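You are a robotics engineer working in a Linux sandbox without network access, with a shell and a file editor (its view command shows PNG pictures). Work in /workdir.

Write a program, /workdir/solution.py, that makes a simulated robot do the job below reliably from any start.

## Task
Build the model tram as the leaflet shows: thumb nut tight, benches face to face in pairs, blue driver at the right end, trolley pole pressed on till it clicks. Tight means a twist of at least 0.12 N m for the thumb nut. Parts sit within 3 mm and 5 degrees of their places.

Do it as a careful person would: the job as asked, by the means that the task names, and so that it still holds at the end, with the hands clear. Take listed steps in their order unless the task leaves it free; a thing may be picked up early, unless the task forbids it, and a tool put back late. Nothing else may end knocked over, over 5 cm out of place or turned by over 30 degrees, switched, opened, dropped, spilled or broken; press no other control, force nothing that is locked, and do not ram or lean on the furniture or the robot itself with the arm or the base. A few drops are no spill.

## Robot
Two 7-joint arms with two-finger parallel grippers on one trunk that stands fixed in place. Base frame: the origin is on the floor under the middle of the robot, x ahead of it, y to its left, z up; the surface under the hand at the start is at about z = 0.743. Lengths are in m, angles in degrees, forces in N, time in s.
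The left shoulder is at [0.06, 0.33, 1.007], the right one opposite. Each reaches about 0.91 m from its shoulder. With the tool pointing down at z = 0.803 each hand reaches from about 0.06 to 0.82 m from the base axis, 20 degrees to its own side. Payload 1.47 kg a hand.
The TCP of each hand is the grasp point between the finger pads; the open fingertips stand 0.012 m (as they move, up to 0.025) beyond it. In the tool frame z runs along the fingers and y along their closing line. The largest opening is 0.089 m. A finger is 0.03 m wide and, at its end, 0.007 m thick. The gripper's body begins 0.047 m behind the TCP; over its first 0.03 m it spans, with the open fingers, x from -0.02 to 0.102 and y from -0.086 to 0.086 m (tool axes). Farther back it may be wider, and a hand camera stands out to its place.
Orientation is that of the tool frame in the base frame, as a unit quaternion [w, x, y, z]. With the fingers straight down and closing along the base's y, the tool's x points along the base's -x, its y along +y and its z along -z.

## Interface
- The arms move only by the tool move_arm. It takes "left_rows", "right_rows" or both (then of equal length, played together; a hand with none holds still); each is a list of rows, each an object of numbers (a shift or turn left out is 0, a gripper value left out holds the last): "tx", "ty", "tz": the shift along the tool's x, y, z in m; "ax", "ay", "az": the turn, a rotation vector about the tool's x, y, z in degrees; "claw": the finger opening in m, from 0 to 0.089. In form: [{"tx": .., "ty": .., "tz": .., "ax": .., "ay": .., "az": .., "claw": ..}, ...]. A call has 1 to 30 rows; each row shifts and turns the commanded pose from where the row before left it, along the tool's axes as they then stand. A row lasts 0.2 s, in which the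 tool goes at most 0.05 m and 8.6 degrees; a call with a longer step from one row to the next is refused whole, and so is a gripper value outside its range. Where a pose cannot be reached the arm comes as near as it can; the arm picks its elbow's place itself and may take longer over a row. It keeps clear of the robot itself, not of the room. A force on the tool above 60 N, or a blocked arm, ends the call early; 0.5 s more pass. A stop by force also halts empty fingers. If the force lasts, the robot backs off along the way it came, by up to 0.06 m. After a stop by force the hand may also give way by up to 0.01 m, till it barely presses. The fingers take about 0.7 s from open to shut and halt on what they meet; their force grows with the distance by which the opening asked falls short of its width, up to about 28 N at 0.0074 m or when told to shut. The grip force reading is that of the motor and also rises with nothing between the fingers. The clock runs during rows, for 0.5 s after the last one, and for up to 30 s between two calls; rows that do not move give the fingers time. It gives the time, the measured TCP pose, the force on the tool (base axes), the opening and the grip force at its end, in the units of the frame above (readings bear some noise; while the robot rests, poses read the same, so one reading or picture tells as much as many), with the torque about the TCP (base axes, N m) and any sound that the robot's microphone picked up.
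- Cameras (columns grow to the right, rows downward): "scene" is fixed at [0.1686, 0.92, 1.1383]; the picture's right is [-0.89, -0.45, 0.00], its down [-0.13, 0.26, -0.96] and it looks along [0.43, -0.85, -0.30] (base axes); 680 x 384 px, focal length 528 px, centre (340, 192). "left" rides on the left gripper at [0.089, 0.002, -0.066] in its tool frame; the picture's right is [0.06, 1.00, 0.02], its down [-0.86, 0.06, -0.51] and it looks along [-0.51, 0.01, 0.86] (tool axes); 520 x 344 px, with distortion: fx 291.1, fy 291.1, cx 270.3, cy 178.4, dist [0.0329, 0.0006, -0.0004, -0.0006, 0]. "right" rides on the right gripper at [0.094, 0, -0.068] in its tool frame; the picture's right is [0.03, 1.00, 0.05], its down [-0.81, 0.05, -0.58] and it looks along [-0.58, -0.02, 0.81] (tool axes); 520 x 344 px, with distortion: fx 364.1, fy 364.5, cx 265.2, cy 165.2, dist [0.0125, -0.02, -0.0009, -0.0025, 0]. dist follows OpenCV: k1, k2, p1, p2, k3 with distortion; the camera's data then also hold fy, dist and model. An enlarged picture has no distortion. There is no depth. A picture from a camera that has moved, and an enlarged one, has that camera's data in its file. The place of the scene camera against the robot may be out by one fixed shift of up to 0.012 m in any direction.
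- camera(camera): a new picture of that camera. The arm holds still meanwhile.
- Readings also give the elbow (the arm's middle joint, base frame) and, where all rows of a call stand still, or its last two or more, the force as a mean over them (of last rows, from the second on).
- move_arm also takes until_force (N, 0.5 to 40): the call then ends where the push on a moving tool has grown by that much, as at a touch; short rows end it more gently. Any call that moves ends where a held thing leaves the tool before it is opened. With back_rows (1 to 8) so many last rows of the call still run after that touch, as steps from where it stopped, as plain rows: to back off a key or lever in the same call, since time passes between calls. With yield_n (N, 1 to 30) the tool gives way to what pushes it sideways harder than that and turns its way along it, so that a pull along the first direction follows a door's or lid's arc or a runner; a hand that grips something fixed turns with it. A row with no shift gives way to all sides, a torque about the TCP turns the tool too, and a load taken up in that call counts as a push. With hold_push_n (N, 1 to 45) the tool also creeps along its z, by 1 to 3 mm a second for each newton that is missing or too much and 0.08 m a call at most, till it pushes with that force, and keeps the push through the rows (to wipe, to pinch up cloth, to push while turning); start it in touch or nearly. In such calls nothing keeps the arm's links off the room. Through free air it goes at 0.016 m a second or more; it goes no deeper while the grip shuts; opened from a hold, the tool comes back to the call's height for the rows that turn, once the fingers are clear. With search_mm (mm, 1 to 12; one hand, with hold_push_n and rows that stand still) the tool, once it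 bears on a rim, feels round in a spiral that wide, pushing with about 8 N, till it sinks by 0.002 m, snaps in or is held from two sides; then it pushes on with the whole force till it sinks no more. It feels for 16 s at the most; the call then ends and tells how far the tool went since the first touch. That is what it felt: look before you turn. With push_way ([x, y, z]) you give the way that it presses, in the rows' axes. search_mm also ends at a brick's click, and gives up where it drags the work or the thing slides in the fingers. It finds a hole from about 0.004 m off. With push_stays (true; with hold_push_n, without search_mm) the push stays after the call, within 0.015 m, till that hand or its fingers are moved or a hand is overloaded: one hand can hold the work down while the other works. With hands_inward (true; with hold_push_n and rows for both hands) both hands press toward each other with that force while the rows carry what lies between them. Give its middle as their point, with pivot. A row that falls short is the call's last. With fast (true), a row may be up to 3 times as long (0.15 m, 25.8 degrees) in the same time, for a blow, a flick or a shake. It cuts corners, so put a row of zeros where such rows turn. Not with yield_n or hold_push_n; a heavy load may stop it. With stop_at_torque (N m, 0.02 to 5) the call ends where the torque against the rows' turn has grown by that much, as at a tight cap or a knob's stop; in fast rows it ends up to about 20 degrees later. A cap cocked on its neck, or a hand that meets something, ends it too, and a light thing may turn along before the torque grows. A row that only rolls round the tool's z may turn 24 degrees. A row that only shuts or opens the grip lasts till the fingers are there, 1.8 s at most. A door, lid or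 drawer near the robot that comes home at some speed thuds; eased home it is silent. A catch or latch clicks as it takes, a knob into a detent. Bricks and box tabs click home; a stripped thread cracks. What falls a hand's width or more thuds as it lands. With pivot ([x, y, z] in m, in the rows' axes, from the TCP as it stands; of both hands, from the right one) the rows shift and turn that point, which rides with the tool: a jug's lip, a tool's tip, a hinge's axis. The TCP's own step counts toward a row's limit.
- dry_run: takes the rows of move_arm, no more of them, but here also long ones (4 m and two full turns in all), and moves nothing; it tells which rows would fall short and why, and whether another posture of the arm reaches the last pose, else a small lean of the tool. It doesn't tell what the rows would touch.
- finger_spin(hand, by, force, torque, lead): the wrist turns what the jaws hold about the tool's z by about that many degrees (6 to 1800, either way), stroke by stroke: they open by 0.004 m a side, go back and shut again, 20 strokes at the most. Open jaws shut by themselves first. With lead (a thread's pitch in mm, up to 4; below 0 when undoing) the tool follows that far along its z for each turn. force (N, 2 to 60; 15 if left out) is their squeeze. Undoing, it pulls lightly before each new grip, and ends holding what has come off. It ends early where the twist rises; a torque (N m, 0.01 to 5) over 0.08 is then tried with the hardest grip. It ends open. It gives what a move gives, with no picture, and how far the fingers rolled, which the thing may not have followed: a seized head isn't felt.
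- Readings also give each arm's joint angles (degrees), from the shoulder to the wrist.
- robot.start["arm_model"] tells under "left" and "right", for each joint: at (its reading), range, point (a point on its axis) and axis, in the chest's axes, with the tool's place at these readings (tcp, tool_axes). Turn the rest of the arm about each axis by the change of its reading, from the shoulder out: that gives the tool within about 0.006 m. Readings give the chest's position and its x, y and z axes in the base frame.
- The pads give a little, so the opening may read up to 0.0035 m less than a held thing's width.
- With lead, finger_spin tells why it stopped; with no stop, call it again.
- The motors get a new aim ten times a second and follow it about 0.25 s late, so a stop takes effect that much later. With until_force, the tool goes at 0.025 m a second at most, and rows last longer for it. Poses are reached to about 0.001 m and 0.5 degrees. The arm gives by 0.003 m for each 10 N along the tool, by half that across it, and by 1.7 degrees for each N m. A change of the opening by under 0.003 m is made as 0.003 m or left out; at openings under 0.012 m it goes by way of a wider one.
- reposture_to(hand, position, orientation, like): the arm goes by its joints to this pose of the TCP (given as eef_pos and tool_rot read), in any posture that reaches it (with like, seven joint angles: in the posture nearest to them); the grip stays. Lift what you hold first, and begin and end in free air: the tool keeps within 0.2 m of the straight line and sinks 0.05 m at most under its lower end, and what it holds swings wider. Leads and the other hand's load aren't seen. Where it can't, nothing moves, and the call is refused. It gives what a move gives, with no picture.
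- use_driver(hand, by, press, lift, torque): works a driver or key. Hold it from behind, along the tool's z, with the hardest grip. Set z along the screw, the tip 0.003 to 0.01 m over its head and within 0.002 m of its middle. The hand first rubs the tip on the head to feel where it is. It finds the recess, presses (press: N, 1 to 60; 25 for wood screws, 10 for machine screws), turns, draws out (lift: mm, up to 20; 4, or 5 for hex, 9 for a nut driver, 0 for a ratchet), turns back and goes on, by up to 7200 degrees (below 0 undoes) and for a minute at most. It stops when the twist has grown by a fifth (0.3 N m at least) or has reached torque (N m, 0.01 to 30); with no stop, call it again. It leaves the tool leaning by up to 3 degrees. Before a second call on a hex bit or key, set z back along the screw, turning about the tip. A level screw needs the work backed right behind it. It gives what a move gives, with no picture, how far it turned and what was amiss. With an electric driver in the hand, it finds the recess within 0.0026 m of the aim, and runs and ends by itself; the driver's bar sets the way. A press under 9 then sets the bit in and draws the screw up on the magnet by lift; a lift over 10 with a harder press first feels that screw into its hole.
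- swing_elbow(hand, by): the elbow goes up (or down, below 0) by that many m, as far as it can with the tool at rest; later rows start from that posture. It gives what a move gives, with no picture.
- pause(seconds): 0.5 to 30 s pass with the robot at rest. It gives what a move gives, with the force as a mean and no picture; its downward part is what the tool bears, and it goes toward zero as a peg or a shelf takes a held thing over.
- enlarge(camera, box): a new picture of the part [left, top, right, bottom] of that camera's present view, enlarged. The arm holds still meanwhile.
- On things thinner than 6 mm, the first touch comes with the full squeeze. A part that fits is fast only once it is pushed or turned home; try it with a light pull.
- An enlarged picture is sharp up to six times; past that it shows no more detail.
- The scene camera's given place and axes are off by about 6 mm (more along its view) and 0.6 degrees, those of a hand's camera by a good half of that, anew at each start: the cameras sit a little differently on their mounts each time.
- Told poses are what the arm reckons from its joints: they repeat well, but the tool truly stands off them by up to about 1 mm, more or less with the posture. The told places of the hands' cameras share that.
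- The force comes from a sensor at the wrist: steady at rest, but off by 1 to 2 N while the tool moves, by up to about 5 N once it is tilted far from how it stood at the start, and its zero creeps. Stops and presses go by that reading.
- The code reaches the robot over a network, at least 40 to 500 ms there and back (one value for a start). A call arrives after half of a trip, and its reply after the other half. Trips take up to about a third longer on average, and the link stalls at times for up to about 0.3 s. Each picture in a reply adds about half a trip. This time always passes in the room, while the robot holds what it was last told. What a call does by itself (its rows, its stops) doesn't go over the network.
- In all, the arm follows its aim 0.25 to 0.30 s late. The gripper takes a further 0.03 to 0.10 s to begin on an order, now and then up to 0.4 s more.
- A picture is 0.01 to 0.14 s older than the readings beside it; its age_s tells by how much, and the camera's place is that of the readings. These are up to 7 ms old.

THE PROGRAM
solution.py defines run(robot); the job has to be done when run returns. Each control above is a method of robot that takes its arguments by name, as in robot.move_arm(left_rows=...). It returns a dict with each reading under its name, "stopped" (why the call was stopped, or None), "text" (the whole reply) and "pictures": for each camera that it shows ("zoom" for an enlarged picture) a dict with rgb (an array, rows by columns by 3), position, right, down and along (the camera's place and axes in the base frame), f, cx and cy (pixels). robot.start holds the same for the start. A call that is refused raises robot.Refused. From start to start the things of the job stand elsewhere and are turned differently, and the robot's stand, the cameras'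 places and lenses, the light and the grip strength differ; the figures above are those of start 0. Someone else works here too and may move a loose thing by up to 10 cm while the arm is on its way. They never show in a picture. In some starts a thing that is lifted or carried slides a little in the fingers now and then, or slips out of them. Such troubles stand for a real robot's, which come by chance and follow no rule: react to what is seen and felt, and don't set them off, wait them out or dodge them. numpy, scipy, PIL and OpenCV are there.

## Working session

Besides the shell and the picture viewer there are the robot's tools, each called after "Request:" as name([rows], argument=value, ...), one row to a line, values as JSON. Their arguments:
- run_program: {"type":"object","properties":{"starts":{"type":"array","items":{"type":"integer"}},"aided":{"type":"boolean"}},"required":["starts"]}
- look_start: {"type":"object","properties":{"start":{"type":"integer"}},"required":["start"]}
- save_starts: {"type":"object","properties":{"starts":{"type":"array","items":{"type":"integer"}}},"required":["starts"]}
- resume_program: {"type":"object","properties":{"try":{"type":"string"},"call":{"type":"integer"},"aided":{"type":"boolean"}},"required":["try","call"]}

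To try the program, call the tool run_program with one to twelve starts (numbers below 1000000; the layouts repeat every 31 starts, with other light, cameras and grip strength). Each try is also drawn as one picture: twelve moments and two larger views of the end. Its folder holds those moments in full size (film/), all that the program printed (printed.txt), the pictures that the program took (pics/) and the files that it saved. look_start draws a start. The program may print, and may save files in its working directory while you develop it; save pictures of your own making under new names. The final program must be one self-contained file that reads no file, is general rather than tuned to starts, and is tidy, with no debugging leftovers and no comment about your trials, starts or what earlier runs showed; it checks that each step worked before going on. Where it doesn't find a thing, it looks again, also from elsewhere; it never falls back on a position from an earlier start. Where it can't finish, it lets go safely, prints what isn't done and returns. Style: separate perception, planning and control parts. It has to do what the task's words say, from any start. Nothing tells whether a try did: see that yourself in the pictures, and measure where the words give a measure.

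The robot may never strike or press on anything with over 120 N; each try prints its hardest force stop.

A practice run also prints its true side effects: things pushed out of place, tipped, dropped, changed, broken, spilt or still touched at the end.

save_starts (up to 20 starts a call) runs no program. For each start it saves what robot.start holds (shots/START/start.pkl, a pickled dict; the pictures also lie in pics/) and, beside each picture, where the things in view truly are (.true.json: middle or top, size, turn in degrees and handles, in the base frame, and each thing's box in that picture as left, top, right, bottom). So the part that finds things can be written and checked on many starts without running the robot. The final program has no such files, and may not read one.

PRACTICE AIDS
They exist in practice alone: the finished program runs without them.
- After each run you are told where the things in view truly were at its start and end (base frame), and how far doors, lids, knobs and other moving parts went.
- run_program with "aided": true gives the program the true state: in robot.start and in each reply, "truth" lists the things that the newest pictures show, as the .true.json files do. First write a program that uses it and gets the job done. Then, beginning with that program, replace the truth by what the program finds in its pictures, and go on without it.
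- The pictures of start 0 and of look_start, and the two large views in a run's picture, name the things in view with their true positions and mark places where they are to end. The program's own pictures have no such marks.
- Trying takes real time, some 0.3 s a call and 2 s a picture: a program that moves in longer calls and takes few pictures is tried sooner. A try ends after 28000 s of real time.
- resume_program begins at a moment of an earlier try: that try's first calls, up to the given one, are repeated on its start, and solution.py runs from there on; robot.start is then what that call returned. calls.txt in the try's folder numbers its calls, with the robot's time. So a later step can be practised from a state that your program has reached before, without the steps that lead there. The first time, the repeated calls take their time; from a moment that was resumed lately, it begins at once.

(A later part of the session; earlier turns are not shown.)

```bash
cd /workdir && cat src/f_plan.py
```

```text
# ======================================================================================
# Planning: grips, places to set things down, handovers and viewpoints
# ======================================================================================

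SPREAD = 14.0
BACKED_OFF = shift(z=-45)


class World:
    """What is believed of the table: the loose things on it, and the parts built in, by seat name."""

    def __init__(self, table):
        self.table, self.loose, self.model, self.reserved = table, [], {}, []

    def bodies(self, but=None):
        return [body for body in [*self.loose, *self.model.values(), self.table.leaflet] if body and body is not but]

    def known(self, but=None):
        return [body for body in self.bodies(but) if body.kind != 'stray']

    def terrain(self, but=None):
        return Terrain(self.table, self.bodies(but))

    def of_kind(self, kind):
        return [body for body in self.loose if body.kind == kind]

    def movable(self):
        return [body for body in self.loose if body.kind not in FIXTURES]

    def is_on_model(self, body):
        plinth = self.model['plinth']
        return (np.abs(apply(inv(plinth.pose), body.hull)[:, :2]) < plinth.shape.high[:2] - 2).all(1).any()

    def left_to_build(self, kind):
        return COUNTS[kind] - sum(body.kind == kind for body in self.model.values())

    def is_short_of(self, kind):
        return kind != 'full rack' and len(self.of_kind(kind)) < self.left_to_build(kind)

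    def note(self, new):
        """Takes in a body that was seen, in place of any stray or smaller part that stood for it."""
        def stood_for_it(body):
            if body.kind == 'stray':
                return norm((body.middle - new.middle)[:2]) < body.shape.radius
            are_parts = body.kind not in FIXTURES and new.kind not in FIXTURES
            return new.is_same(body) or are_parts and body.shape.radius < new.shape.radius and body.penetrates(new)

        self.loose = [body for body in self.loose if not stood_for_it(body)] + [new]

    def forget(self, lost):
        """Drops a body that is not where it was; the rack and the sides in it go together."""
        racks = [rack for rack in self.of_kind('rack') if norm((rack.middle - lost.middle)[:2]) < 30]
        self.loose = [body for body in self.loose if body is not lost
                      and all(norm((rack.middle - body.middle)[:2]) > 30 for rack in racks)]

    def place_of(self, seat):
        return self.model[seat.base].pose @ seat.pose

    def fill(self, seat):
        self.model[seat.name] = Body(seat.kind, self.place_of(seat))

    def assembly(self, name, whole=False, but=None):
        """A part joined with those that sit on it, or with the whole model; and all other bodies."""
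        base = self.model[name]
        names = [name, *[seat.name for seat in SEATS if whole or seat.base == name]]
        parts = [part for key, part in self.model.items() if key in names and part is not but]
        shape = Assembly([part.at(inv(base.pose) @ part.pose) for part in parts])
        return Body(base.kind, base.pose, shape), [body for body in self.known() if body not in parts]

    def move_model(self, part, pose):
        """Moves the whole model so that one of its parts gets a pose."""
        change = pose @ inv(part.pose)
        for body in self.model.values():
            body.pose = change @ body.pose


@dataclass
class Grips:
    """Tool poses in a part's frame, with the width held and a cost for each."""
    poses: np.ndarray
    widths: np.ndarray
    costs: np.ndarray

    def best(self, more_costs, count=None):
        """Some of the grips that stay possible with more costs, the cheapest first."""
        costs = self.costs + more_costs
        kept = cheapest(costs, count)
        return Grips(self.poses[kept], self.widths[kept], costs[kept])


@dataclass
class Plan:
    """An arm takes a body with a grip and brings it to its seat (ending) or to a goal: a free spot or the other hand."""
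    cost: float
    side: str
    body: Body
    grip: np.ndarray
    width: float
    goal: np.ndarray = None
    ending: np.ndarray = None
    onward: 'Plan' = None
    is_rough: bool = False

    @property
    def tool(self):
        return self.body.pose @ self.grip


@functools.cache
def moving_grips(kind):
    """Grips from all around a part's pinches in which only the pads touch it."""
    shape, found = SHAPES[kind], []
    for point, axis, width in PINCHES[kind]:
        frame = shift(*point)
        along = unit(np.cross(axis, np.cross(axis, Z if abs(axis[2]) < 0.8 else Y)))
        frame[:3, :3] = np.c_[np.cross(axis, along), axis, along]
        hands = [hand_at(width + extra).shape for extra in (1, SPREAD)]
        is_small = width < 10 or shape.radius < 25
        asides, depths = ((0, -8, 8, -12.5, 12.5), (2, 3.5, 6, 10)) if is_small else ((0, -8, 8), (3, 6, 10))
        for lean, flip, depth, aside in itertools.product(range(0, 360, 15), (0, 180), depths, asides):
            grip = frame @ turn(Y * lean) @ turn(Z * flip) @ shift(aside, 0, depth - tip_length(width))
            points = apply(inv(grip), shape.skin)
            points = points[points[:, 2] < 26]
            if all(hand.distance(points).min() > 0.1 for hand in hands):
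                lever = norm((point - shape.middle)[:2])
                found.append((grip, width, 6 / depth + abs(aside) / 8 + lever / 30 + (6 if width == 6 else 0)))
    return Grips(*map(np.array, zip(*found)))


def rough_grips(body):
    """Grips from above across whatever a part shows there; it turns in the fingers as they close."""
    axes, found = np.array([axis for _, axis, _ in PINCHES[body.kind]]), []
    for yaw, lean, aside in itertools.product(range(0, 360, 15), (0, -25, 25), (0, -9, 9)):
        frame = inv(body.pose) @ shift(*body.middle) @ turn(Z * yaw) @ turn(Y * lean) @ DOWN @ shift(aside)
        points = apply(inv(frame), body.shape.skin)
        between = points[np.abs(points[:, 0]) < 16]
        low, high = between.min(0), between.max(0)
        width, askew = np.ceil(high[1] - low[1]) - 5, np.sqrt(1.001 - (axes @ frame[:3, 1]) ** 2).min()
        for share in (0.35, 0.5, 0.65, 0.8) if width < 70 else ():
            depth = min(30, share * (high[2] - low[2]))
            grip = frame @ shift(0, (low[1] + high[1]) / 2, low[2] + depth - tip_length(0.7 * width))
            found.append((grip, max(width, 2), 8 * askew + 3 / share + abs(aside) / 6))
    return Grips(*map(np.array, zip(*found)))


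@functools.cache
def seating_grips(kind):
    """The grips with which a part can be built in, and for each the part's pose against its seat."""
    tip, width = SEATING_GRIPS[kind]
    found = [(likeness @ shift(*tip) @ turn(Z * flip) @ DOWN @ shift(z=-tip_length(width)), width, 0.0, inv(likeness))
             for flip in (0, 180) for likeness in likenesses(kind)]
    *grips, endings = map(np.array, zip(*found))
    return Grips(*grips), endings


@functools.cache
def handover_costs(kind):
    """For each moving grip and each seating grip, a cost for how narrowly the two hands miss each other."""
    grips, (seatings, _) = moving_grips(kind), seating_grips(kind)
    costs = np.full((len(grips.poses), len(seatings.poses)), np.inf)
    for k, n in np.ndindex(costs.shape) if SHAPES[kind].radius > 35 else ():
        giving, taking = hand_at(round(grips.widths[k]) + 8), hand_at(seatings.widths[n] + SPREAD)
        between = inv(seatings.poses[n]) @ grips.poses[k]
        room = min(taking.shape.distance(apply(between, giving.fingers[::3])).min(),
                   taking.shape.distance(apply(between, giving.body)).min() - 3)
        costs[k, n] = 12 / room + 2 * max(0, -between[2, 2]) if room > 2.5 else np.inf
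    return costs


def entry_costs(kind, place, tools, side):
    """An arm's strain in each way of entry, given the tool's poses with the part seated."""
    return np.array([Posture(place @ slanted(entry) @ inv(place) @ tools, side).strain + 0.05 * rank
                     for rank, entry in enumerate(ENTRIES.get(kind, [()]))])


def best_entry(arm, place):
    kind = arm.load.kind
    return ENTRIES.get(kind, [()])[entry_costs(kind, place, place @ inv(arm.load.pose), arm.side).argmin()]


def lean_costs(tools):
    lean = np.degrees(np.arccos(np.clip(-tools[..., 2, 2], -1, 1)))
    return np.where((lean < 68) & (np.abs(tools[..., 2, 1]) < 0.75), lean / 20 + (lean / 50) ** 4, np.inf)


def effort(tools, side):
    """The cost of an arm's tool poses near the table: strain and lean, and infinite out of reach."""
    return Posture(tools, side).strain + lean_costs(tools)


def edge_costs(table, points):
    """The cost of handling a part where it could roll off the table."""
    return 6 * np.clip(1 - table.edge_gap(points) / 220, 0, 1)


def barred_by_table(grips, pose, level=0.0):
    """Infinite for the grips on a part in which the hand would meet the table, else zero."""
    tools, lowest = pose @ grips.poses, np.zeros(len(grips.poses))
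    for width in np.unique(grips.widths):
        some = grips.widths == width
        lowest[some] = (tools[some, 2, :3] @ hand_at(round(width)).shape.hull.T).min(1) + tools[some, 2, 3]
    return np.where(lowest > level + 0.6, 0, np.inf)


def cheapest(costs, limit=None):
    """The flat indices of the lowest finite costs, the lowest first."""
    order = np.argsort(costs, axis=None)[:limit]
    return order[np.isfinite(costs.ravel()[order])]


def in_order(costs, limit=None):
    return zip(*np.unravel_index(cheapest(costs, limit), costs.shape))


def by_cost(plans):
    return sorted(plans, key=lambda plan: plan.cost)


class Planner:
    """Finds ways to bring one loose body to its seat, or to other places on the table."""

    def __init__(self, world, body, ignored=None, kept_free=()):
        others = [other for other in world.bodies(body) if other is not ignored]
        self.world, self.body, self.kind = world, body, body.kind
        self.terrain, self.ground = Terrain(world.table, others), Terrain(world.table, [*others, *world.reserved, *kept_free])

    def _fits(self, tool, width, side):
        approach = np.array([tool, tool @ shift(z=-20), tool @ BACKED_OFF])
        return self.terrain.headroom(tool, width, side) > 0.4 \
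            and self.terrain.headroom(approach, width + SPREAD, side).min() > 0.4

    def _pick_costs(self, grips, side):
        """What it costs an arm to take the body where it lies with each grip."""
        tools = self.body.pose @ grips.poses
        costs = effort(tools, side) + barred_by_table(grips, self.body.pose, self.world.table.level - 0.2)
        for k in cheapest(costs + grips.costs):
            costs[k] += 0 if self._fits(tools[k], grips.widths[k], side) else np.inf
        return costs

    def _picks(self):
        return {side: self._pick_costs(moving_grips(self.kind), side) for side in SIDES}

    def _seating_costs(self, seat, side):
        """What it costs an arm to build the part in with each seating grip."""
        place, (grips, endings) = self.world.place_of(seat), seating_grips(self.kind)
        held = endings @ grips.poses
        room = self.terrain.headroom(shift(z=seat.depth + 25) @ place @ held, grips.widths[0], side)
        looking = Posture(shift(z=20) @ lookouts(self.world, seat)[:, None] @ held, side).strain.min(0)
        looks_outward = (seat.pose @ held)[:, 0, 0] * seat.pose[0, 3] < -40
        costs = np.maximum(looking, entry_costs(self.kind, place, place @ held, side).min(0)) + 1.5 * looks_outward
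        lacks_help = self.kind == 'nut' and next(holding_down(self.world, OTHER[side]), None) is None
        return np.where((room < -20) | lacks_help, np.inf, costs)

    def direct(self, seat):
        (grips, endings), plans = seating_grips(self.kind), []
        for side in SIDES:
            costs = self._seating_costs(seat, side) + self._pick_costs(grips, side)
            plans += [Plan(costs[k], side, self.body, grips.poses[k], grips.widths[k], ending=endings[k])
                      for k in cheapest(costs, 3)]
        return by_cost(plans)

    def rough_picks(self):
        grips, plans = rough_grips(self.body), []
        for side in SIDES:
            costs = grips.costs + self._pick_costs(grips, side)
            plans += [Plan(costs[k], side, self.body, grips.poses[k], grips.widths[k], is_rough=True) for k in cheapest(costs, 20)]
        return by_cost(plans)

    def spots(self, up):
        """Resting poses on free parts of the table, with a cost for distance and lack of room."""
        body, table = self.body, self.world.table
        grid = np.array(list(itertools.product(range(320, 800, 40), range(-600, 640, 40), [table.level])))
        room = self.ground.free_radius(grid) - body.shape.radius * (0.6 if body.shape.radius > 60 else 1)
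        grid, room = grid[room > 14], room[room > 14]
        turned = np.array([resting(self.kind, up, yaw, np.zeros(3)) for yaw in range(0, 360, 30)])
        poses = (np.array([shift(*spot) for spot in grid]).reshape(-1, 1, 4, 4) @ turned).reshape(-1, 4, 4)
        costs = np.repeat(norm(grid - body.middle) / 200 + 40 / room + edge_costs(table, grid), len(turned))
        points = apply_each(poses, body.shape.skin[::3])
        free = (self.ground.above(points * (1, 1, 0) + Z * table.level, 22) > -1) & (table.edge_gap(points).min(-1) > 30) \
            & (norm(points - apply(body.pose, body.shape.skin[::3])).max(-1) > 8)
        return poses[free], costs[free]

    def moves(self, goals, goal_costs):
        """Plans that set the body down at one of some poses, which all have the same direction up."""
        plans = []
        for side in SIDES:
            near = cheapest(np.where(norm(goals[:, :3, 3] - shoulder(side)) < 830, goal_costs, np.inf), 900)
            near = np.r_[near[:100], near[100::5]]
            if not len(near):
                continue
            grips = moving_grips(self.kind)
            standing = lean_costs(goals[0] @ grips.poses) + barred_by_table(grips, goals[0], self.world.table.level)
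            grips, taken = grips.best(self._picks[side] + standing, 240), set()
            tools = goals[near, None] @ grips.poses
            total = goal_costs[near, None] + grips.costs + Posture(tools, side).strain
            for row, k in in_order(total, 1500):
                if len(taken) < 12 and not {('goal', row), ('grip', k)} & taken and self._fits(tools[row, k], grips.widths[k], side):
                    taken |= {('goal', row), ('grip', k)}
                    plans.append(Plan(total[row, k], side, self.body, grips.poses[k], grips.widths[k], goals[near[row]]))
        return by_cost(plans)

    def set_downs(self, arm):
        """Free places where an arm can stand what it holds, the best first."""
        spots = [(goals @ release, costs + cost) for up in faces(self.kind)
                 for goals, costs in [self.spots(up)] for cost, release in releases(self.kind, up)
                 if len(goals) and np.isfinite(lean_costs(goals[0] @ release @ inv(arm.load.pose)))]
        goals, costs = (np.concatenate(column) for column in zip(self.spots(self.body.pose[2, :3]), *spots))
        tools = goals @ inv(arm.load.pose)
        return (goals[k] for k in cheapest(costs + effort(tools, arm.side), 600)
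                if self._fits(shift(z=8) @ tools[k], arm.width, arm.side))

    def _onward_grips(self, seat, rank, side):
        """The grips with which an arm gets the part on from a face: to its seat, the other hand or an easier face."""
        ups = faces(self.kind)
        rests = [resting(self.kind, up, 0, np.zeros(3)) for up in ups]
        if ups[rank][2] == 1:
            grips, costs = seating_grips(self.kind)[0], self._seating_costs(seat, side)
        else:
            grips = moving_grips(self.kind)
            costs = (handover_costs(self.kind) + self._seating_costs(seat, OTHER[side])).min(1)
            for up, rest in zip(ups[:rank], rests) if self.kind != 'pole' else ():
                for cost, release in releases(self.kind, up):
                    turned = cost + lean_costs(rest @ release @ grips.poses) + barred_by_table(grips, rest @ release)
                    costs = np.minimum(costs, turned + 8 * (up[2] < 1))
        return grips.best(costs + lean_costs(rests[rank] @ grips.poses) + barred_by_table(grips, rests[rank]), 30)

    def stagings(self, seat, rank):
        """Plans that lay the body on one of its faces, at a spot from where it can be got on."""
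        up, grips, picks = faces(self.kind)[rank], moving_grips(self.kind), np.minimum(*self._picks.values())
        rest, ways = resting(self.kind, up, 0, np.zeros(3)), releases(self.kind, up)
        ways = [ways[k] for k in cheapest(np.array([
            cost + (grips.costs + picks + lean_costs(rest @ release @ grips.poses) + barred_by_table(grips, rest @ release)).min()
            for cost, release in ways]), 3)]
        goals, costs = self.spots(up)
        onward = np.full(len(goals), np.inf)
        for side in SIDES if ways else ():
            grips = self._onward_grips(seat, rank, side)
            total = grips.costs + Posture(goals[:, None] @ grips.poses, side).strain
            for row in cheapest(costs + total.min(1, initial=np.inf), 700):
                k = total[row].argmin()
                if total[row, k] < onward[row] and self._fits(goals[row] @ grips.poses[k], grips.widths[k], side):
                    onward[row] = total[row, k]
        return by_cost(plan for cost, release in ways for plan in self.moves(goals @ release, costs + cost + 1.5 * onward + 4))

    def handovers(self, seat):
        """Plans in which one hand lifts the body and the other takes it over with a seating grip."""
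        grips, (seatings, endings), plans = moving_grips(self.kind), seating_grips(self.kind), []
        for giver, taker in OTHER.items():
            pairs = (grips.costs + self._picks[giver])[:, None] + handover_costs(self.kind) + self._seating_costs(seat, taker)
            for k, n in in_order(pairs, 4):
                for cost, meeting in self._meetings(giver, grips.poses[k], taker, seatings.poses[n]):
                    onward = Plan(0, taker, self.body, seatings.poses[n], seatings.widths[n], ending=endings[n])
                    plans.append(Plan(pairs[k, n] + cost, giver, self.body, grips.poses[k], grips.widths[k], meeting,
                                      onward=onward))
        return by_cost(plans)

    def _meetings(self, giver, giving, taker, taking):
        """Poses of a part, low over free table, that both hands reach with their grips."""
        level, inward = self.world.table.level, -SIDES[taker]
        grid = np.array(list(itertools.product(range(400, 760, 40), range(-240, 280, 40), (level + 90, level + 170))))
        costs = 60 / np.clip(self.ground.free_radius(grid), 10, 80) + edge_costs(self.world.table, grid) \
            + np.abs(grid[:, 1]) / 200 + (grid[:, 2] - level) / 60
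        best = np.argsort(costs)[:40]
        turned = np.array([turn(Z * yaw) @ turn(X * inward * lean) @ turn(Z * roll) @ DOWN for yaw, lean, roll in
                           itertools.product(range(-60, 61, 20), range(25, 105, 15), range(0, 360, 20))])
        takes = np.array([shift(*spot) for spot in grid[best]])[:, None] @ turned
        parts = takes @ inv(taking)
        gives = parts @ giving
        total = costs[best, None] + Posture(takes, taker).strain + Posture(gives, giver).strain \
            + 3 * norm(takes[..., :3, 2] - unit(inward * Y - Z)) + 3 * norm(gives[..., :3, 2] + unit(inward * Y + Z))
        clear = ((total[k], parts[k]) for k in in_order(total, 400)
                 if min(self.terrain.headroom(takes[k], 40, taker), self.terrain.headroom(gives[k], 40, giver),
                        self.terrain.above(apply(parts[k], self.body.shape.skin), 22)) > 30)
        return itertools.islice(clear, 0, 30, 15)

    def plans(self, seat):
        """Plans that bring the body to its seat or nearer to it, the best first."""
        ways = [functools.partial(self.stagings, rank=rank) for rank in range(len(faces(self.kind)))]
        ways.insert(self.kind != 'pole', self.handovers)
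        return (plan for way in [self.direct, *ways] for plan in way(seat))


def moves_aside(world, body, kept_free=()):
    """Plans that put a part on some free spot."""
    planner = Planner(world, body, kept_free=kept_free)
    yield from planner.moves(*planner.spots(body.pose[2, :3]))
    yield from planner.rough_picks()


def next_moves(world, seat):
    """Plans toward filling a seat, in the order of preference; what fell on the model is dealt with first."""
    for body in filter(world.is_on_model, world.movable()):
        yield from Planner(world, body).plans(seat) if body.kind == seat.kind else ()
        yield from Planner(world, body).rough_picks()
    bodies = world.of_kind(seat.kind)
    yield from heapq.merge(*[Planner(world, body).plans(seat) for body in bodies], key=lambda plan: plan.cost)
    for body in bodies:
        for other in sorted(world.movable(), key=lambda other: norm(other.middle - body.middle))[1:6]:
            if any(Planner(world, body, other).plans(seat)):
                yield from moves_aside(world, other, [Body('stray', shift(*body.middle), Shape([rod(320, 1, 'wood')]))])
        yield from Planner(world, body).rough_picks()


def holding_down(world, side):
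    """Poses in which a shut hand bears on a corner of the plinth, clear of the other one that turns over its middle."""
    plinth, hand, terrain = world.model['plinth'], hand_at(0), world.terrain()
    leaning = np.array([turn(Z * way) @ turn(Y * lean) @ turn(Z * roll) @ DOWN for way, lean, roll in
                        itertools.product(range(0, 360, 20), (25, 35, 45, 55), range(0, 360, 30))])
    tips = [points[points[:, 2] < points[:, 2].min() + 0.1].mean(0) for points in apply_each(leaning, hand.fingers)]
    tools = np.array([shift(*corner - tip) @ pose for corner in apply(plinth.pose, PLINTH_CORNERS)
                      for tip, pose in zip(tips, leaning)])
    points = apply_each(tools, np.vstack([hand.body, hand.wrist])) - plinth.pose[:3, 3]
    room = (norm(points[..., :2]) - np.interp(points[..., 2], (60, 130), (60, 130))).min(1)
    posture, past_other_arm = Posture(tools, side), SIDES[side] * unit(np.cross(Z, plinth.middle - shoulder(OTHER[side])))
    apart = (posture.wrist - plinth.middle) @ past_other_arm - 150
    costs = np.where((room > 0) & (apart > 0), effort(tools, side) + 20 / room.clip(1, 40) + 100 / apart.clip(1, 120), np.inf)
    return (tools[k] for k in cheapest(costs) if terrain.headroom(tools[k], 0, side, (8, 8)) > -1)


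def in_the_way(body, places):
    """Whether a body lies too near each of some places of the plinth."""
    margin = {'floor': 18, 'truck': 22, 'wheelset': 22, 'tray': 10, 'peg': 10, 'stray': 10, 'leaflet': 70}.get(body.kind, 32)
    local = (apply(body.pose, body.shape.skin[::2])[:, :2] - places[:, None, :2, 3]) @ places[:, :2, :2]
    return (np.abs(local) < SHAPES['plinth'].high[:2] + margin).all(-1).any(-1)


def work_places(world, plinth):
    """Places for the plinth, its present one first, with costs for poor reach, for clearing and for the move."""
    table = world.table
    moves = np.array(list(itertools.product(range(420, 700, 20), range(-200, 220, 20), range(-90, 91, 15))))
    places = np.array([plinth.pose, *[shift(x, y, table.level) @ turn(Z * (heading(plinth.pose[:, 0]) + yaw))
                                      for x, y, yaw in moves]])
    costs = np.r_[0, 3 + norm(moves[:, :2] - plinth.middle[:2]) / 150 + np.abs(moves[:, 2]) / 90]
    tools = np.array([shift(x, 0, 175) @ turn(Z * flip) @ DOWN for x in (-95, 0, 95) for flip in (0, 180)])
    strains = np.array([Posture(places[:, None] @ tools, side).strain for side in SIDES])
    costs += np.minimum(strains, 4).mean((0, 2)) * 4
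    costs += np.where(np.isfinite(strains.reshape(2, -1, 3, 2).min((0, 3))).all(1), 0, 100)
    edge = table.edge_gap(apply_each(places, plinth.shape.hull)).min(-1)
    costs += np.where(edge > 20, 60 / np.clip(edge, 20, 100), 100)
    for body in world.bodies(plinth):
        movable = body.kind not in (*FIXTURES, 'side')
        costs[1:] += in_the_way(body, places[1:]) * ((2.5 if body.shape.radius > 30 else 1.5) if movable else 1000)
    return places, np.where(costs < 500, costs, np.inf)


def viewpoint(mount, target, distance, attitude, above_middle=0.15):
    """The tool pose of a given attitude whose camera sees a target from a distance, clear of the fingers."""
    camera = attitude @ mount
    return shift(*(target - distance * unit(camera[:3, :3] @ (0, -above_middle, 1)) - camera[:3, 3])) @ attitude


def attitude(yaw, tilt, ahead=0):
    """A tool that points down with its camera toward yaw; tilt steepens the view, ahead leans it along x."""
    return turn(Y * -ahead) @ turn(Z * yaw) @ turn(Y * -tilt) @ DOWN


def viewpoints(terrain, arm, target, distance, yaw, tilt):
    """Reachable viewpoints for a target with room below them, the nearest to the wished one first."""
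    changes = np.array(list(itertools.product(range(-180, 180, 15), (-15, 0, 15, 30), (0, 15, 30), (0, 60))))
    tools = np.array([viewpoint(arm.mount, target, distance + farther, attitude(yaw + around, tilt + steeper, ahead))
                      for around, steeper, ahead, farther in changes])
    costs = Posture(tools, arm.side).strain + norm(changes / (15, 15, 20, 60))
    return (tools[k] for k in cheapest(costs) if terrain.headroom(tools[k], arm.opening, arm.side, (22, 22)) > 14)


def lookouts(world, seat):
    """Poses of a held part, clear above the model, in which the hand's camera sees past it to its seat."""
    part = Body(seat.kind, world.place_of(seat))
    rise = max(body.hull[:, 2].max() for body in world.model.values()) + 12 - part.hull[:, 2].min()
    aside = 58 if seat.kind in ('truck', 'floor', 'roof') else 0
    return np.array([part.pose @ shift(0, end * aside, rise) for end in ENDS])


def easiest_first(tools, side):
    return tools[cheapest(Posture(tools, side).strain + norm(tools[:, :2, 3]) / 1000)]
```

```bash
cd /workdir && cat src/g_control.py src/i_hands.py
```

```text
# ======================================================================================
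# Control: one arm with its gripper and camera
# ======================================================================================

class Setback(Exception):
    """A step did not work out; it may be tried again."""


class Changed(Setback):
    """A plan no longer fits what is seen."""


class Lost(Setback):
    """A part is no longer at the point where it was."""

    def __init__(self, reason, kind, point):
        super().__init__(reason)
        self.kind, self.point = kind, point


class GiveUp(Exception):
    """The job cannot be finished."""


def camera_pose(picture):
    left, _, right = np.linalg.svd(np.array([picture['right'], picture['down'], picture['along']]).T)
    pose = shift(*1000 * np.asarray(picture['position']))
    pose[:3, :3] = left @ right
    return pose


def rows_through(start, poses, stride=49.0, twist=8.5):
    """The rows of move_arm that lead from a pose through others, in steps of limited size."""
    rows = []
    for pose in poses:
        way = inv(start) @ pose
        rotation = rotvec_of(way)
        count = max(1, int(np.ceil(norm(way[:3, 3]) / stride - 1e-6)), int(np.ceil(norm(rotation) / twist)))
        for done in range(count):
            step = np.r_[apply(turn(-rotation * done / count), way[:3, 3]) / 1000, rotation] / count
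            rows.append(dict(zip(('tx', 'ty', 'tz', 'ax', 'ay', 'az'), step.tolist())))
        start = pose
    return rows


class Arm:
    """Moves one hand, keeping track of the pose it was told (aim) and the one it reads (pose)."""

    def __init__(self, robot, side):
        self.robot, self.side, self.clicked = robot, side, False
        self._read(robot.start)
        self.home, self.aim, self.offset = self.pose, self.pose, np.zeros(6)
        self.lens = robot.start['pictures'].get(side) or robot.camera(camera=side)['pictures'][side]
        self.told_mount = inv(self.pose) @ camera_pose(self.lens)
        self.correction, self.green = np.eye(4), None
        self.load, self.width = None, 0.0

    def _read(self, reply):
        side = self.side
        self.pose = shift(*1000 * np.asarray(reply[f'{side}_eef_pos']))
        self.pose[:3, :3] = Rotation.from_quat(np.roll(reply[f'{side}_tool_rot'], -1)).as_matrix()
        self.force = np.asarray(reply[f'{side}_ft_force'], float)
        self.torque = np.asarray(reply[f'{side}_ft_torque'], float)
        self.opening = 1000 * reply[f'{side}_opening']
        self.joints = np.asarray(reply[f'{side}_joint angles'], float)
        self.roll = SIDES[side] * self.joints[6]
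        self.elbow = 1000 * np.asarray(reply[f'{side}_elbow'])
        self.stopped = reply['stopped']
        self.clicked |= bool(re.search('heard:.*(snap|click)', reply['text']))

    @property
    def mount(self):
        return self.told_mount @ self.correction

    @property
    def hand(self):
        return Body('hand', self.pose, hand_at(round(self.opening)).shape)

    @property
    def carried(self):
        return self.load.at(self.pose @ self.load.pose)

    def play(self, rows, **options):
        """Runs rows, and tells whether all of them ran."""
        for first in range(0, len(rows), 30):
            self._read(self.robot.move_arm(**{f'{self.side}_rows': rows[first:first + 30]}, **options))
            if self.stopped:
                self.aim, self.offset = self.pose, np.zeros(6)
                return False
        return True

    def follow(self, poses, stride=49.0):
        """Goes through poses in free air."""
        rows = rows_through(self.aim, poses, stride) + [{}]
        self.aim = poses[-1]
        finished = self.play(rows)
        self.check_grip()
        if not finished:
            raise Setback(f'the {self.side} arm was stopped: {self.stopped}')
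        miss = gap(self.pose, self.aim)
        if norm(miss[:3]) > 8 or norm(miss[3:]) > 3:
            self.aim = self.pose
            raise Setback(f'the {self.side} arm fell short')

    def can_follow(self, poses):
        some = [poses[k] for k in np.unique(np.linspace(0, len(poses) - 1, 28).round().astype(int))]
        reply = self.robot.dry_run(**{f'{self.side}_rows': rows_through(self.aim, some, 2000, 180)})
        return 'every row is in reach' in reply['text']

    def settle(self, goal, tries=3):
        """Goes to a near goal, and learns from a few tries how far the arm stands off its aim there."""
        offsets = [gap(self.aim, self.pose)]
        for _ in range(tries):
            aim = nudge(goal, np.mean(offsets, 0))
            self.follow([shift(z=3) @ aim, aim, aim], 10)
            offsets.append(gap(self.aim, self.pose))
        self.offset = np.mean(offsets, 0)

    def feel(self, goal, stride, force=4.0):
        """Goes straight toward a near goal, and tells whether it touched something on the way."""
        aim = nudge(goal, self.offset)
        rows, self.aim = rows_through(self.aim, [aim], stride), aim
        finished = self.play(rows, until_force=force)
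        self.check_grip()
        return not finished

    def press_till_click(self, forces):
        """Pushes along the tool with one force after the other till a click is heard, and eases off."""
        for force in forces:
            if not self.clicked:
                self.play([{}] * 15, hold_push_n=force)
        self.play([{}] * 15, hold_push_n=1)
        self.aim, self.offset = self.pose, np.zeros(6)

    def keep_pressing(self, force):
        """Pushes straight down, and goes on with that till the hand is moved again."""
        self.play([{}] * 12, hold_push_n=force, push_way=(-self.pose[2, :3]).tolist(), push_stays=True)
        self.aim, self.offset = self.pose, np.zeros(6)

    def travel(self, poses, table):
        """Follows a route leg by leg; on long ways the elbow drifts to a side, and is put back up in between."""
        while poses:
            if self._is_askew(table):
                self.follow(poses[:1])
                self._straighten()
            count = int(np.clip((table.wall_gap(self.elbow) - 90) / 9, 4, 15))
            self.follow(poses[:count], 25 if self.load else 49)
            poses = poses[count:]

    def _is_askew(self, table):
        way, elbow = unit(Posture(self.pose, self.side).wrist - shoulder(self.side)), self.elbow - shoulder(self.side)
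        hinge = unit(np.cross(Z, way))
        outward = SIDES[self.side] * heading((elbow @ np.cross(way, hinge), elbow @ hinge))
        return abs(self.joints[2]) > 40 or not -25 < outward < (6 if table.wall_gap(self.elbow) < 135 else 25)

    def _straighten(self):
        goal = within_reach(shift(z=70) @ self.aim, self.side)
        posture, like = Posture(goal, self.side), self.joints * (0, 1, 0, 1, 0, 1, 0)
        like[[0, 4, 6]] = SIDES[self.side] * np.array([-heading(posture.wrist - shoulder(self.side)), posture.twist, posture.roll])
        with contextlib.suppress(self.robot.Refused):
            self._read(self.robot.reposture_to(
                hand=self.side, position=(goal[:3, 3] / 1000).tolist(), like=like.tolist(),
                orientation=np.roll(Rotation.from_matrix(goal[:3, :3]).as_quat(), 1).tolist()))
            self.aim = self.pose if self.stopped else goal

    def twist(self, angle, rate, **options):
        """Rolls the tool about its own axis, and tells whether it got all the way."""
        self.aim, count = self.aim @ turn(Z * angle), int(abs(angle) / rate) + 1
        return self.play([{'az': angle / count}] * count, **options)

    def set_opening(self, opening):
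        self.play([{'claw': float(np.clip(opening, 0, WIDEST)) / 1000}])

    def open_wide(self):
        if self.opening < WIDEST - 4:
            self.set_opening(WIDEST)

    def holds(self):
        """Whether the fingers stand at the width of what they should hold."""
        return max(0.5, self.width - 3.5) < self.opening < self.width + 2

    def check_grip(self):
        if self.load and ('left the tool' in (self.stopped or '') or self.opening < min(3.0, 0.3 * self.width)):
            dropped, self.load = self.carried, None
            raise Lost(f'the {dropped.kind} slipped out of the fingers', dropped.kind, dropped.middle)

    def picture(self, points=None):
        """A view through the hand's camera: all that it sees, or enlarged around points."""
        lens = self.lens
        size = np.array(lens['rgb'].shape[1::-1])
        low, high = np.zeros(2), size
        if points is not None:
            local = apply(inv(self.pose @ self.mount), points)
            flat = np.clip(local[:, :2] / np.maximum(local[:, 2:], 1), -1.2, 1.2)
            pixels = flat * (1 + lens['dist'][0] * dot(flat, flat)) * lens['f'] + (lens['cx'], lens['cy'])
            low, high = np.clip(pixels.min(0) - 2, 0, size), np.clip(pixels.max(0) + 2, 0, size)
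        half = size / 2 * np.clip(((high - low) / size).max(), 0.17, 1)
        middle = np.clip((low + high) / 2, half, size - half)
        box = np.rint(np.r_[middle - half, middle + half]).astype(int).tolist()
        picture = self.robot.enlarge(camera=self.side, box=box)['pictures']['zoom']
        view = View(picture, camera_pose(picture) @ self.correction, fingers_at(self.pose, self.opening), self.green)
        self.green = view.green
        return view


class Rig:
    """Both arms over the table: while one works, the other waits at its own side."""

    def __init__(self, robot, world):
        self.world, self.arms = world, {side: Arm(robot, side) for side in SIDES}

    @property
    def clicked(self):
        return any(arm.clicked for arm in self.arms.values())

    def listen(self):
        """Forgets the clicks heard so far."""
        for arm in self.arms.values():
            arm.clicked = False

    def use(self, side):
        for arm in self.arms.values():
            if arm.side != side:
                self.park(arm)
        return self.arms[side]

    def nearest(self, point):
        return self.use('left' if point[1] > 0 else 'right')

    def park(self, arm):
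        goal = waiting_pose(self.world.table, arm.side)
        if norm(gap(arm.aim, goal)) > 10:
            self.reach(arm, goal)

    def reach_any(self, arm, goals, obstacles=()):
        """Goes over the things on the table to an early one of some poses, skipping more of them after each failure."""
        terrain = Terrain(self.world.table, [*self.world.bodies(), *obstacles])
        for number, goal in zip(range(129), goals):
            poses = number in (0, 1, 2, 4, 8, 16, 32, 64, 128) and terrain.route(arm, goal)
            if poses and arm.can_follow(poses):
                return arm.travel(poses, self.world.table)
        raise Setback(f'the {arm.side} arm has no way to its goal')

    def reach(self, arm, goal, obstacles=()):
        self.reach_any(arm, [goal], obstacles)


# ======================================================================================
# Control: taking, handing over, setting down and building in
# ======================================================================================

class Hands:
    """Carries out plans, checking each step by touch and by sight."""
    STROKE, PITCH = 240.0, 1.0
    ASTRIDE = 9.0
    PECKS = [0.45 * np.sqrt(k) * apply(turn(Z * 137.5 * k), X)[:2] for k in range(20)]

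    def __init__(self, rig, eyes, world):
        self.rig, self.eyes, self.world = rig, eyes, world

    def take(self, plan):
        arm, body = self.rig.use(plan.side), plan.body
        arm.set_opening(plan.width + SPREAD)
        expected = plan.tool
        self.rig.reach(arm, expected @ BACKED_OFF)
        self.eyes.locate(arm, body)
        if norm(gap(plan.tool, expected)) > 7:
            raise Changed(f'the {body.kind} lies a little differently')
        self._grasp(arm, plan)
        self.world.loose.remove(body)
        arm.follow([shift(z=14) @ arm.aim], 5)
        return arm

    def _grasp(self, arm, plan):
        body, tool = plan.body, plan.tool
        arm.settle(tool @ BACKED_OFF, 1)
        touched = arm.feel(tool @ shift(z=-5), 5) or arm.feel(tool, 1.5)
        if touched and norm(gap(arm.pose, tool)[:3]) > 3:
            self._back_off(arm)
            raise Setback(f'the fingers met something on their way to the {body.kind}')
        if touched:
            arm.follow([shift(z=1.5) @ arm.aim])
        arm.set_opening(0)
        arm.width = max(arm.opening, 4) if plan.is_rough else plan.width
        if not arm.holds():
            self._let_go(arm)
            raise Setback(f'the fingers did not close on the {body.kind}')
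        nominal = inv(plan.grip)
        arm.load = body.at(nudge(nominal, gap(inv(arm.pose) @ tool, np.eye(4)) * (1, 0, 1, 0, 1, 0), np.zeros(3)))

    def _back_off(self, arm):
        arm.follow([within_reach(arm.aim @ BACKED_OFF, arm.side)], 12)

    def _let_go(self, arm):
        arm.load = None
        arm.set_opening(arm.width + 10)
        self._back_off(arm)

    def hand_over(self, giver, plan):
        """Lets the other hand take the held part, and returns that arm."""
        onward, taker = plan.onward, self.rig.arms[plan.onward.side]
        self.eyes.check_load(giver, [giver.picture(giver.carried.surroundings(10))])
        self.rig.reach(giver, plan.goal @ inv(giver.load.pose))
        taker.set_opening(onward.width + SPREAD)
        self.rig.reach(taker, giver.carried.pose @ onward.grip @ BACKED_OFF, [giver.hand, giver.carried])
        views = [arm.picture(giver.carried.surroundings(10)) for arm in (giver, taker)]
        views[1].fingers += views[0].fingers
        self.eyes.check_load(giver, views)
        self._grasp(taker, replace(onward, body=giver.carried))
        self._let_go(giver)
        giver.follow([shift(0, 70 * SIDES[giver.side], 30) @ giver.aim])
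        self.rig.park(giver)
        self.eyes.check_load(taker, [taker.picture(taker.carried.surroundings(5))], HANDED_OVER)
        return taker

    def set_down(self, arm, plan):
        """Stands the held part on the table; if it was turned over, it will be looked at again."""
        goal = plan.goal
        self.rig.reach(arm, shift(z=22) @ goal @ inv(arm.load.pose))
        self.eyes.check_load(arm, [arm.picture(arm.carried.surroundings(10))])
        arm.settle(shift(z=10) @ goal @ inv(arm.load.pose), 1)
        body = self._lower(arm, goal)
        body.examined = True
        if goal[2, :3] @ plan.body.pose[2, :3] < 0.999:
            self.eyes.doubt(body)

    def put_away(self, arm, on_the_spot=False):
        """Frees a hand of a part that may have turned in it, feeling its way down from well above the table."""
        if not on_the_spot:
            goals = Planner(self.world, arm.carried).set_downs(arm)
            self.rig.reach_any(arm, (shift(z=40) @ goal @ inv(arm.load.pose) for goal in goals))
        return self._lower(arm, shift(z=self.world.table.level - arm.carried.hull[:, 2].min()) @ arm.carried.pose)

    def _lower(self, arm, goal):
        arm.feel(shift(z=-5) @ goal @ inv(arm.load.pose), 1.5, 3)
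        body = arm.load.at(shift(*(arm.carried.pose - goal)[:2, 3]) @ goal)
        self.world.note(body)
        self._let_go(arm)
        return body

    def build_in(self, arm, seat, plan):
        """Brings the held part over its seat, lowers it in and lets go."""
        self.rig.listen()
        likeness = inv(plan.ending)
        arm.load.pose = arm.load.pose @ likeness
        self.rig.reach_any(arm, easiest_first(lookouts(self.world, seat) @ inv(arm.load.pose), arm.side))
        self.eyes.line_up(arm, seat, True)
        if not is_grip_usable(seat.kind, gap(arm.load.pose, inv(plan.grip) @ likeness)):
            raise Setback(f'the {seat.name} slid too far in the fingers')
        entry = best_entry(arm, self.world.place_of(seat))
        hover = self._tool_over(arm, seat, seat.depth + 4, slanted(entry, (-1.5, -1.5)))
        arm.settle(shift(z=arm.pose[2, 3] - hover[2, 3]) @ hover, 1)
        if arm.feel(hover, 4):
            raise Setback(f'the {seat.name} met something above its place')
        self._insert(arm, seat, entry)
        if seat.kind == 'nut':
            return self._tighten(arm, seat)
        self.world.fill(seat)
        self._let_go(arm)
        if seat.kind == 'pole' and not self.rig.clicked:
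            self.eyes.check_heading(arm, seat)
        self.eyes.check_seated(arm, seat)

    def _tool_over(self, arm, seat, height, slant=np.eye(4)):
        return shift(z=height) @ self.world.place_of(seat) @ slant @ inv(arm.load.pose)

    def _height(self, arm, seat):
        return arm.carried.pose[2, 3] - self.world.place_of(seat)[2, 3]

    def _insert(self, arm, seat, entry):
        """Lowers the part till it bears, at slightly different spots till it sinks as far as it goes without force."""
        for attempt, (x, y) in enumerate(self.PECKS[:6] if entry else self.PECKS):
            if entry or attempt % 5 == 0:
                self.eyes.line_up(arm, seat, False)
            if entry:
                self._slip_in(arm, seat, entry, (1.5, 2.2, 3)[attempt % 3])
                arm.feel(self._tool_over(arm, seat, -5), 1.5)
            else:
                arm.settle(self._tool_over(arm, seat, seat.depth + 3, shift(x, y)), 2)
                arm.feel(self._tool_over(arm, seat, 3 if seat.kind == 'pole' else -5, shift(x, y)), 1.5)
            if self._height(arm, seat) < LOOSE_HEIGHTS.get(seat.kind, 0) + 2.7:
                return
            arm.follow([shift(z=4) @ arm.aim])
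        raise Setback(f'the {seat.name} does not go in')

    def _slip_in(self, arm, seat, entry, leeway):
        """Dips a corner of the foot into its pocket, then slides it to each wall in turn and rights it there."""
        offsets, shares = [-leeway, -leeway], [1, 1]
        slants = [slanted(entry, offsets)]
        dipped = self._tool_over(arm, seat, 0, slants[0])
        arm.settle(shift(z=seat.depth + 2.5) @ dipped, 1)
        arm.feel(shift(z=-3) @ dipped, 1.2, 3)
        height = arm.pose[2, 3] - dipped[2, 3] - 1
        for k in range(len(entry)):
            for offsets[k], shares[k] in ((leeway / 2, 1), (leeway, 0), (0, 0)):
                slants.append(slanted(entry, offsets, shares))
        arm.follow([nudge(self._tool_over(arm, seat, height, slant), arm.offset) for slant in slants], 1)

    def _tighten(self, arm, seat):
        """Screws the nut tight while the other hand keeps the plinth from turning along."""
        helper = self._hold_down(arm)
        if self._screw_down(arm, seat):
            self.world.fill(seat)
        with contextlib.suppress(Setback):
            self._let_go(arm)
            helper.follow([shift(z=10) @ helper.aim], 5)
            self._back_off(helper)
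            self.rig.park(arm)
            self.eyes.find_model()
        if seat.name not in self.world.model:
            raise GiveUp('the thumb nut does not get tight')

    def _hold_down(self, turning):
        helper = self.rig.arms[OTHER[turning.side]]
        helper.set_opening(0)
        tools = holding_down(self.world, helper.side)
        self.rig.reach_any(helper, (shift(z=10) @ tool @ BACKED_OFF for tool in tools), [turning.hand])
        helper.settle(helper.aim @ inv(BACKED_OFF), 1)
        if not helper.feel(shift(z=-16) @ helper.pose, 1.5):
            raise Setback('the plinth was not felt')
        helper.keep_pressing(14)
        return helper

    def _screw_down(self, arm, seat):
        """Turns the nut down its post stroke by stroke, and tells whether it got tight."""
        height = self._height(arm, seat)
        for _ in range(20):
            with contextlib.suppress(Setback):
                arm.set_opening(arm.width + 10)
                arm.twist(30 * round((arm.roll - self.STROKE / 2) / 30), 23)
                arm.settle(shift(*self.world.place_of(seat)[:3, 3] + Z * height - arm.carried.pose[:3, 3]) @ arm.pose, 1)
                roll, unloaded = arm.roll, arm.torque[2]
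                arm.set_opening(0)
                arm.twist(self.STROKE, 6 if height < 1.5 else 20, stop_at_torque=0.12)
                height = max(0.0, height - self.PITCH * (roll - arm.roll) / 360)
                if height < 2 and (arm.stopped or arm.torque[2] - unloaded > 0.08) and self._draw_tight(arm, unloaded):
                    return True
        return False

    def _draw_tight(self, arm, unloaded):
        """Turns on in small steps till the nut bears a twist well over the one asked for, as read at rest."""
        for twist in np.linspace(0.2, 0.15, 20):
            if arm.roll < -140:
                break
            arm.twist(4, 2)
            if arm.torque[2] - unloaded > twist:
                return True
        return False

    def press_on(self, seat):
        """Presses the pole with the fingertips astride its rod, and tells whether it has clicked."""
        if self.rig.clicked:
            return True
        top = self.world.place_of(seat) @ shift(z=POLE_BASE_HEIGHT + tip_length(self.ASTRIDE))
        tools = np.array([top @ turn(Z * flip) @ DOWN for flip in (0, 180)])
        arms = list(self.rig.arms.values())
        costs = np.array([[Posture(tool, arm.side).strain + norm(gap(tool, arm.pose)) / 100 for tool in tools] for arm in arms])
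        which, flip = np.unravel_index(costs.argmin(), costs.shape)
        arm, tool = self.rig.use(arms[which].side), tools[flip]
        self.rig.reach(arm, tool @ BACKED_OFF)
        arm.settle(shift(z=20) @ tool, 2)
        arm.set_opening(self.ASTRIDE)
        if not arm.feel(shift(z=-8) @ tool, 1.5):
            raise Setback('the trolley pole was not felt')
        arm.press_till_click((12, 20, 28, 36, 45, 45))
        self._back_off(arm)
        return self.rig.clicked
```

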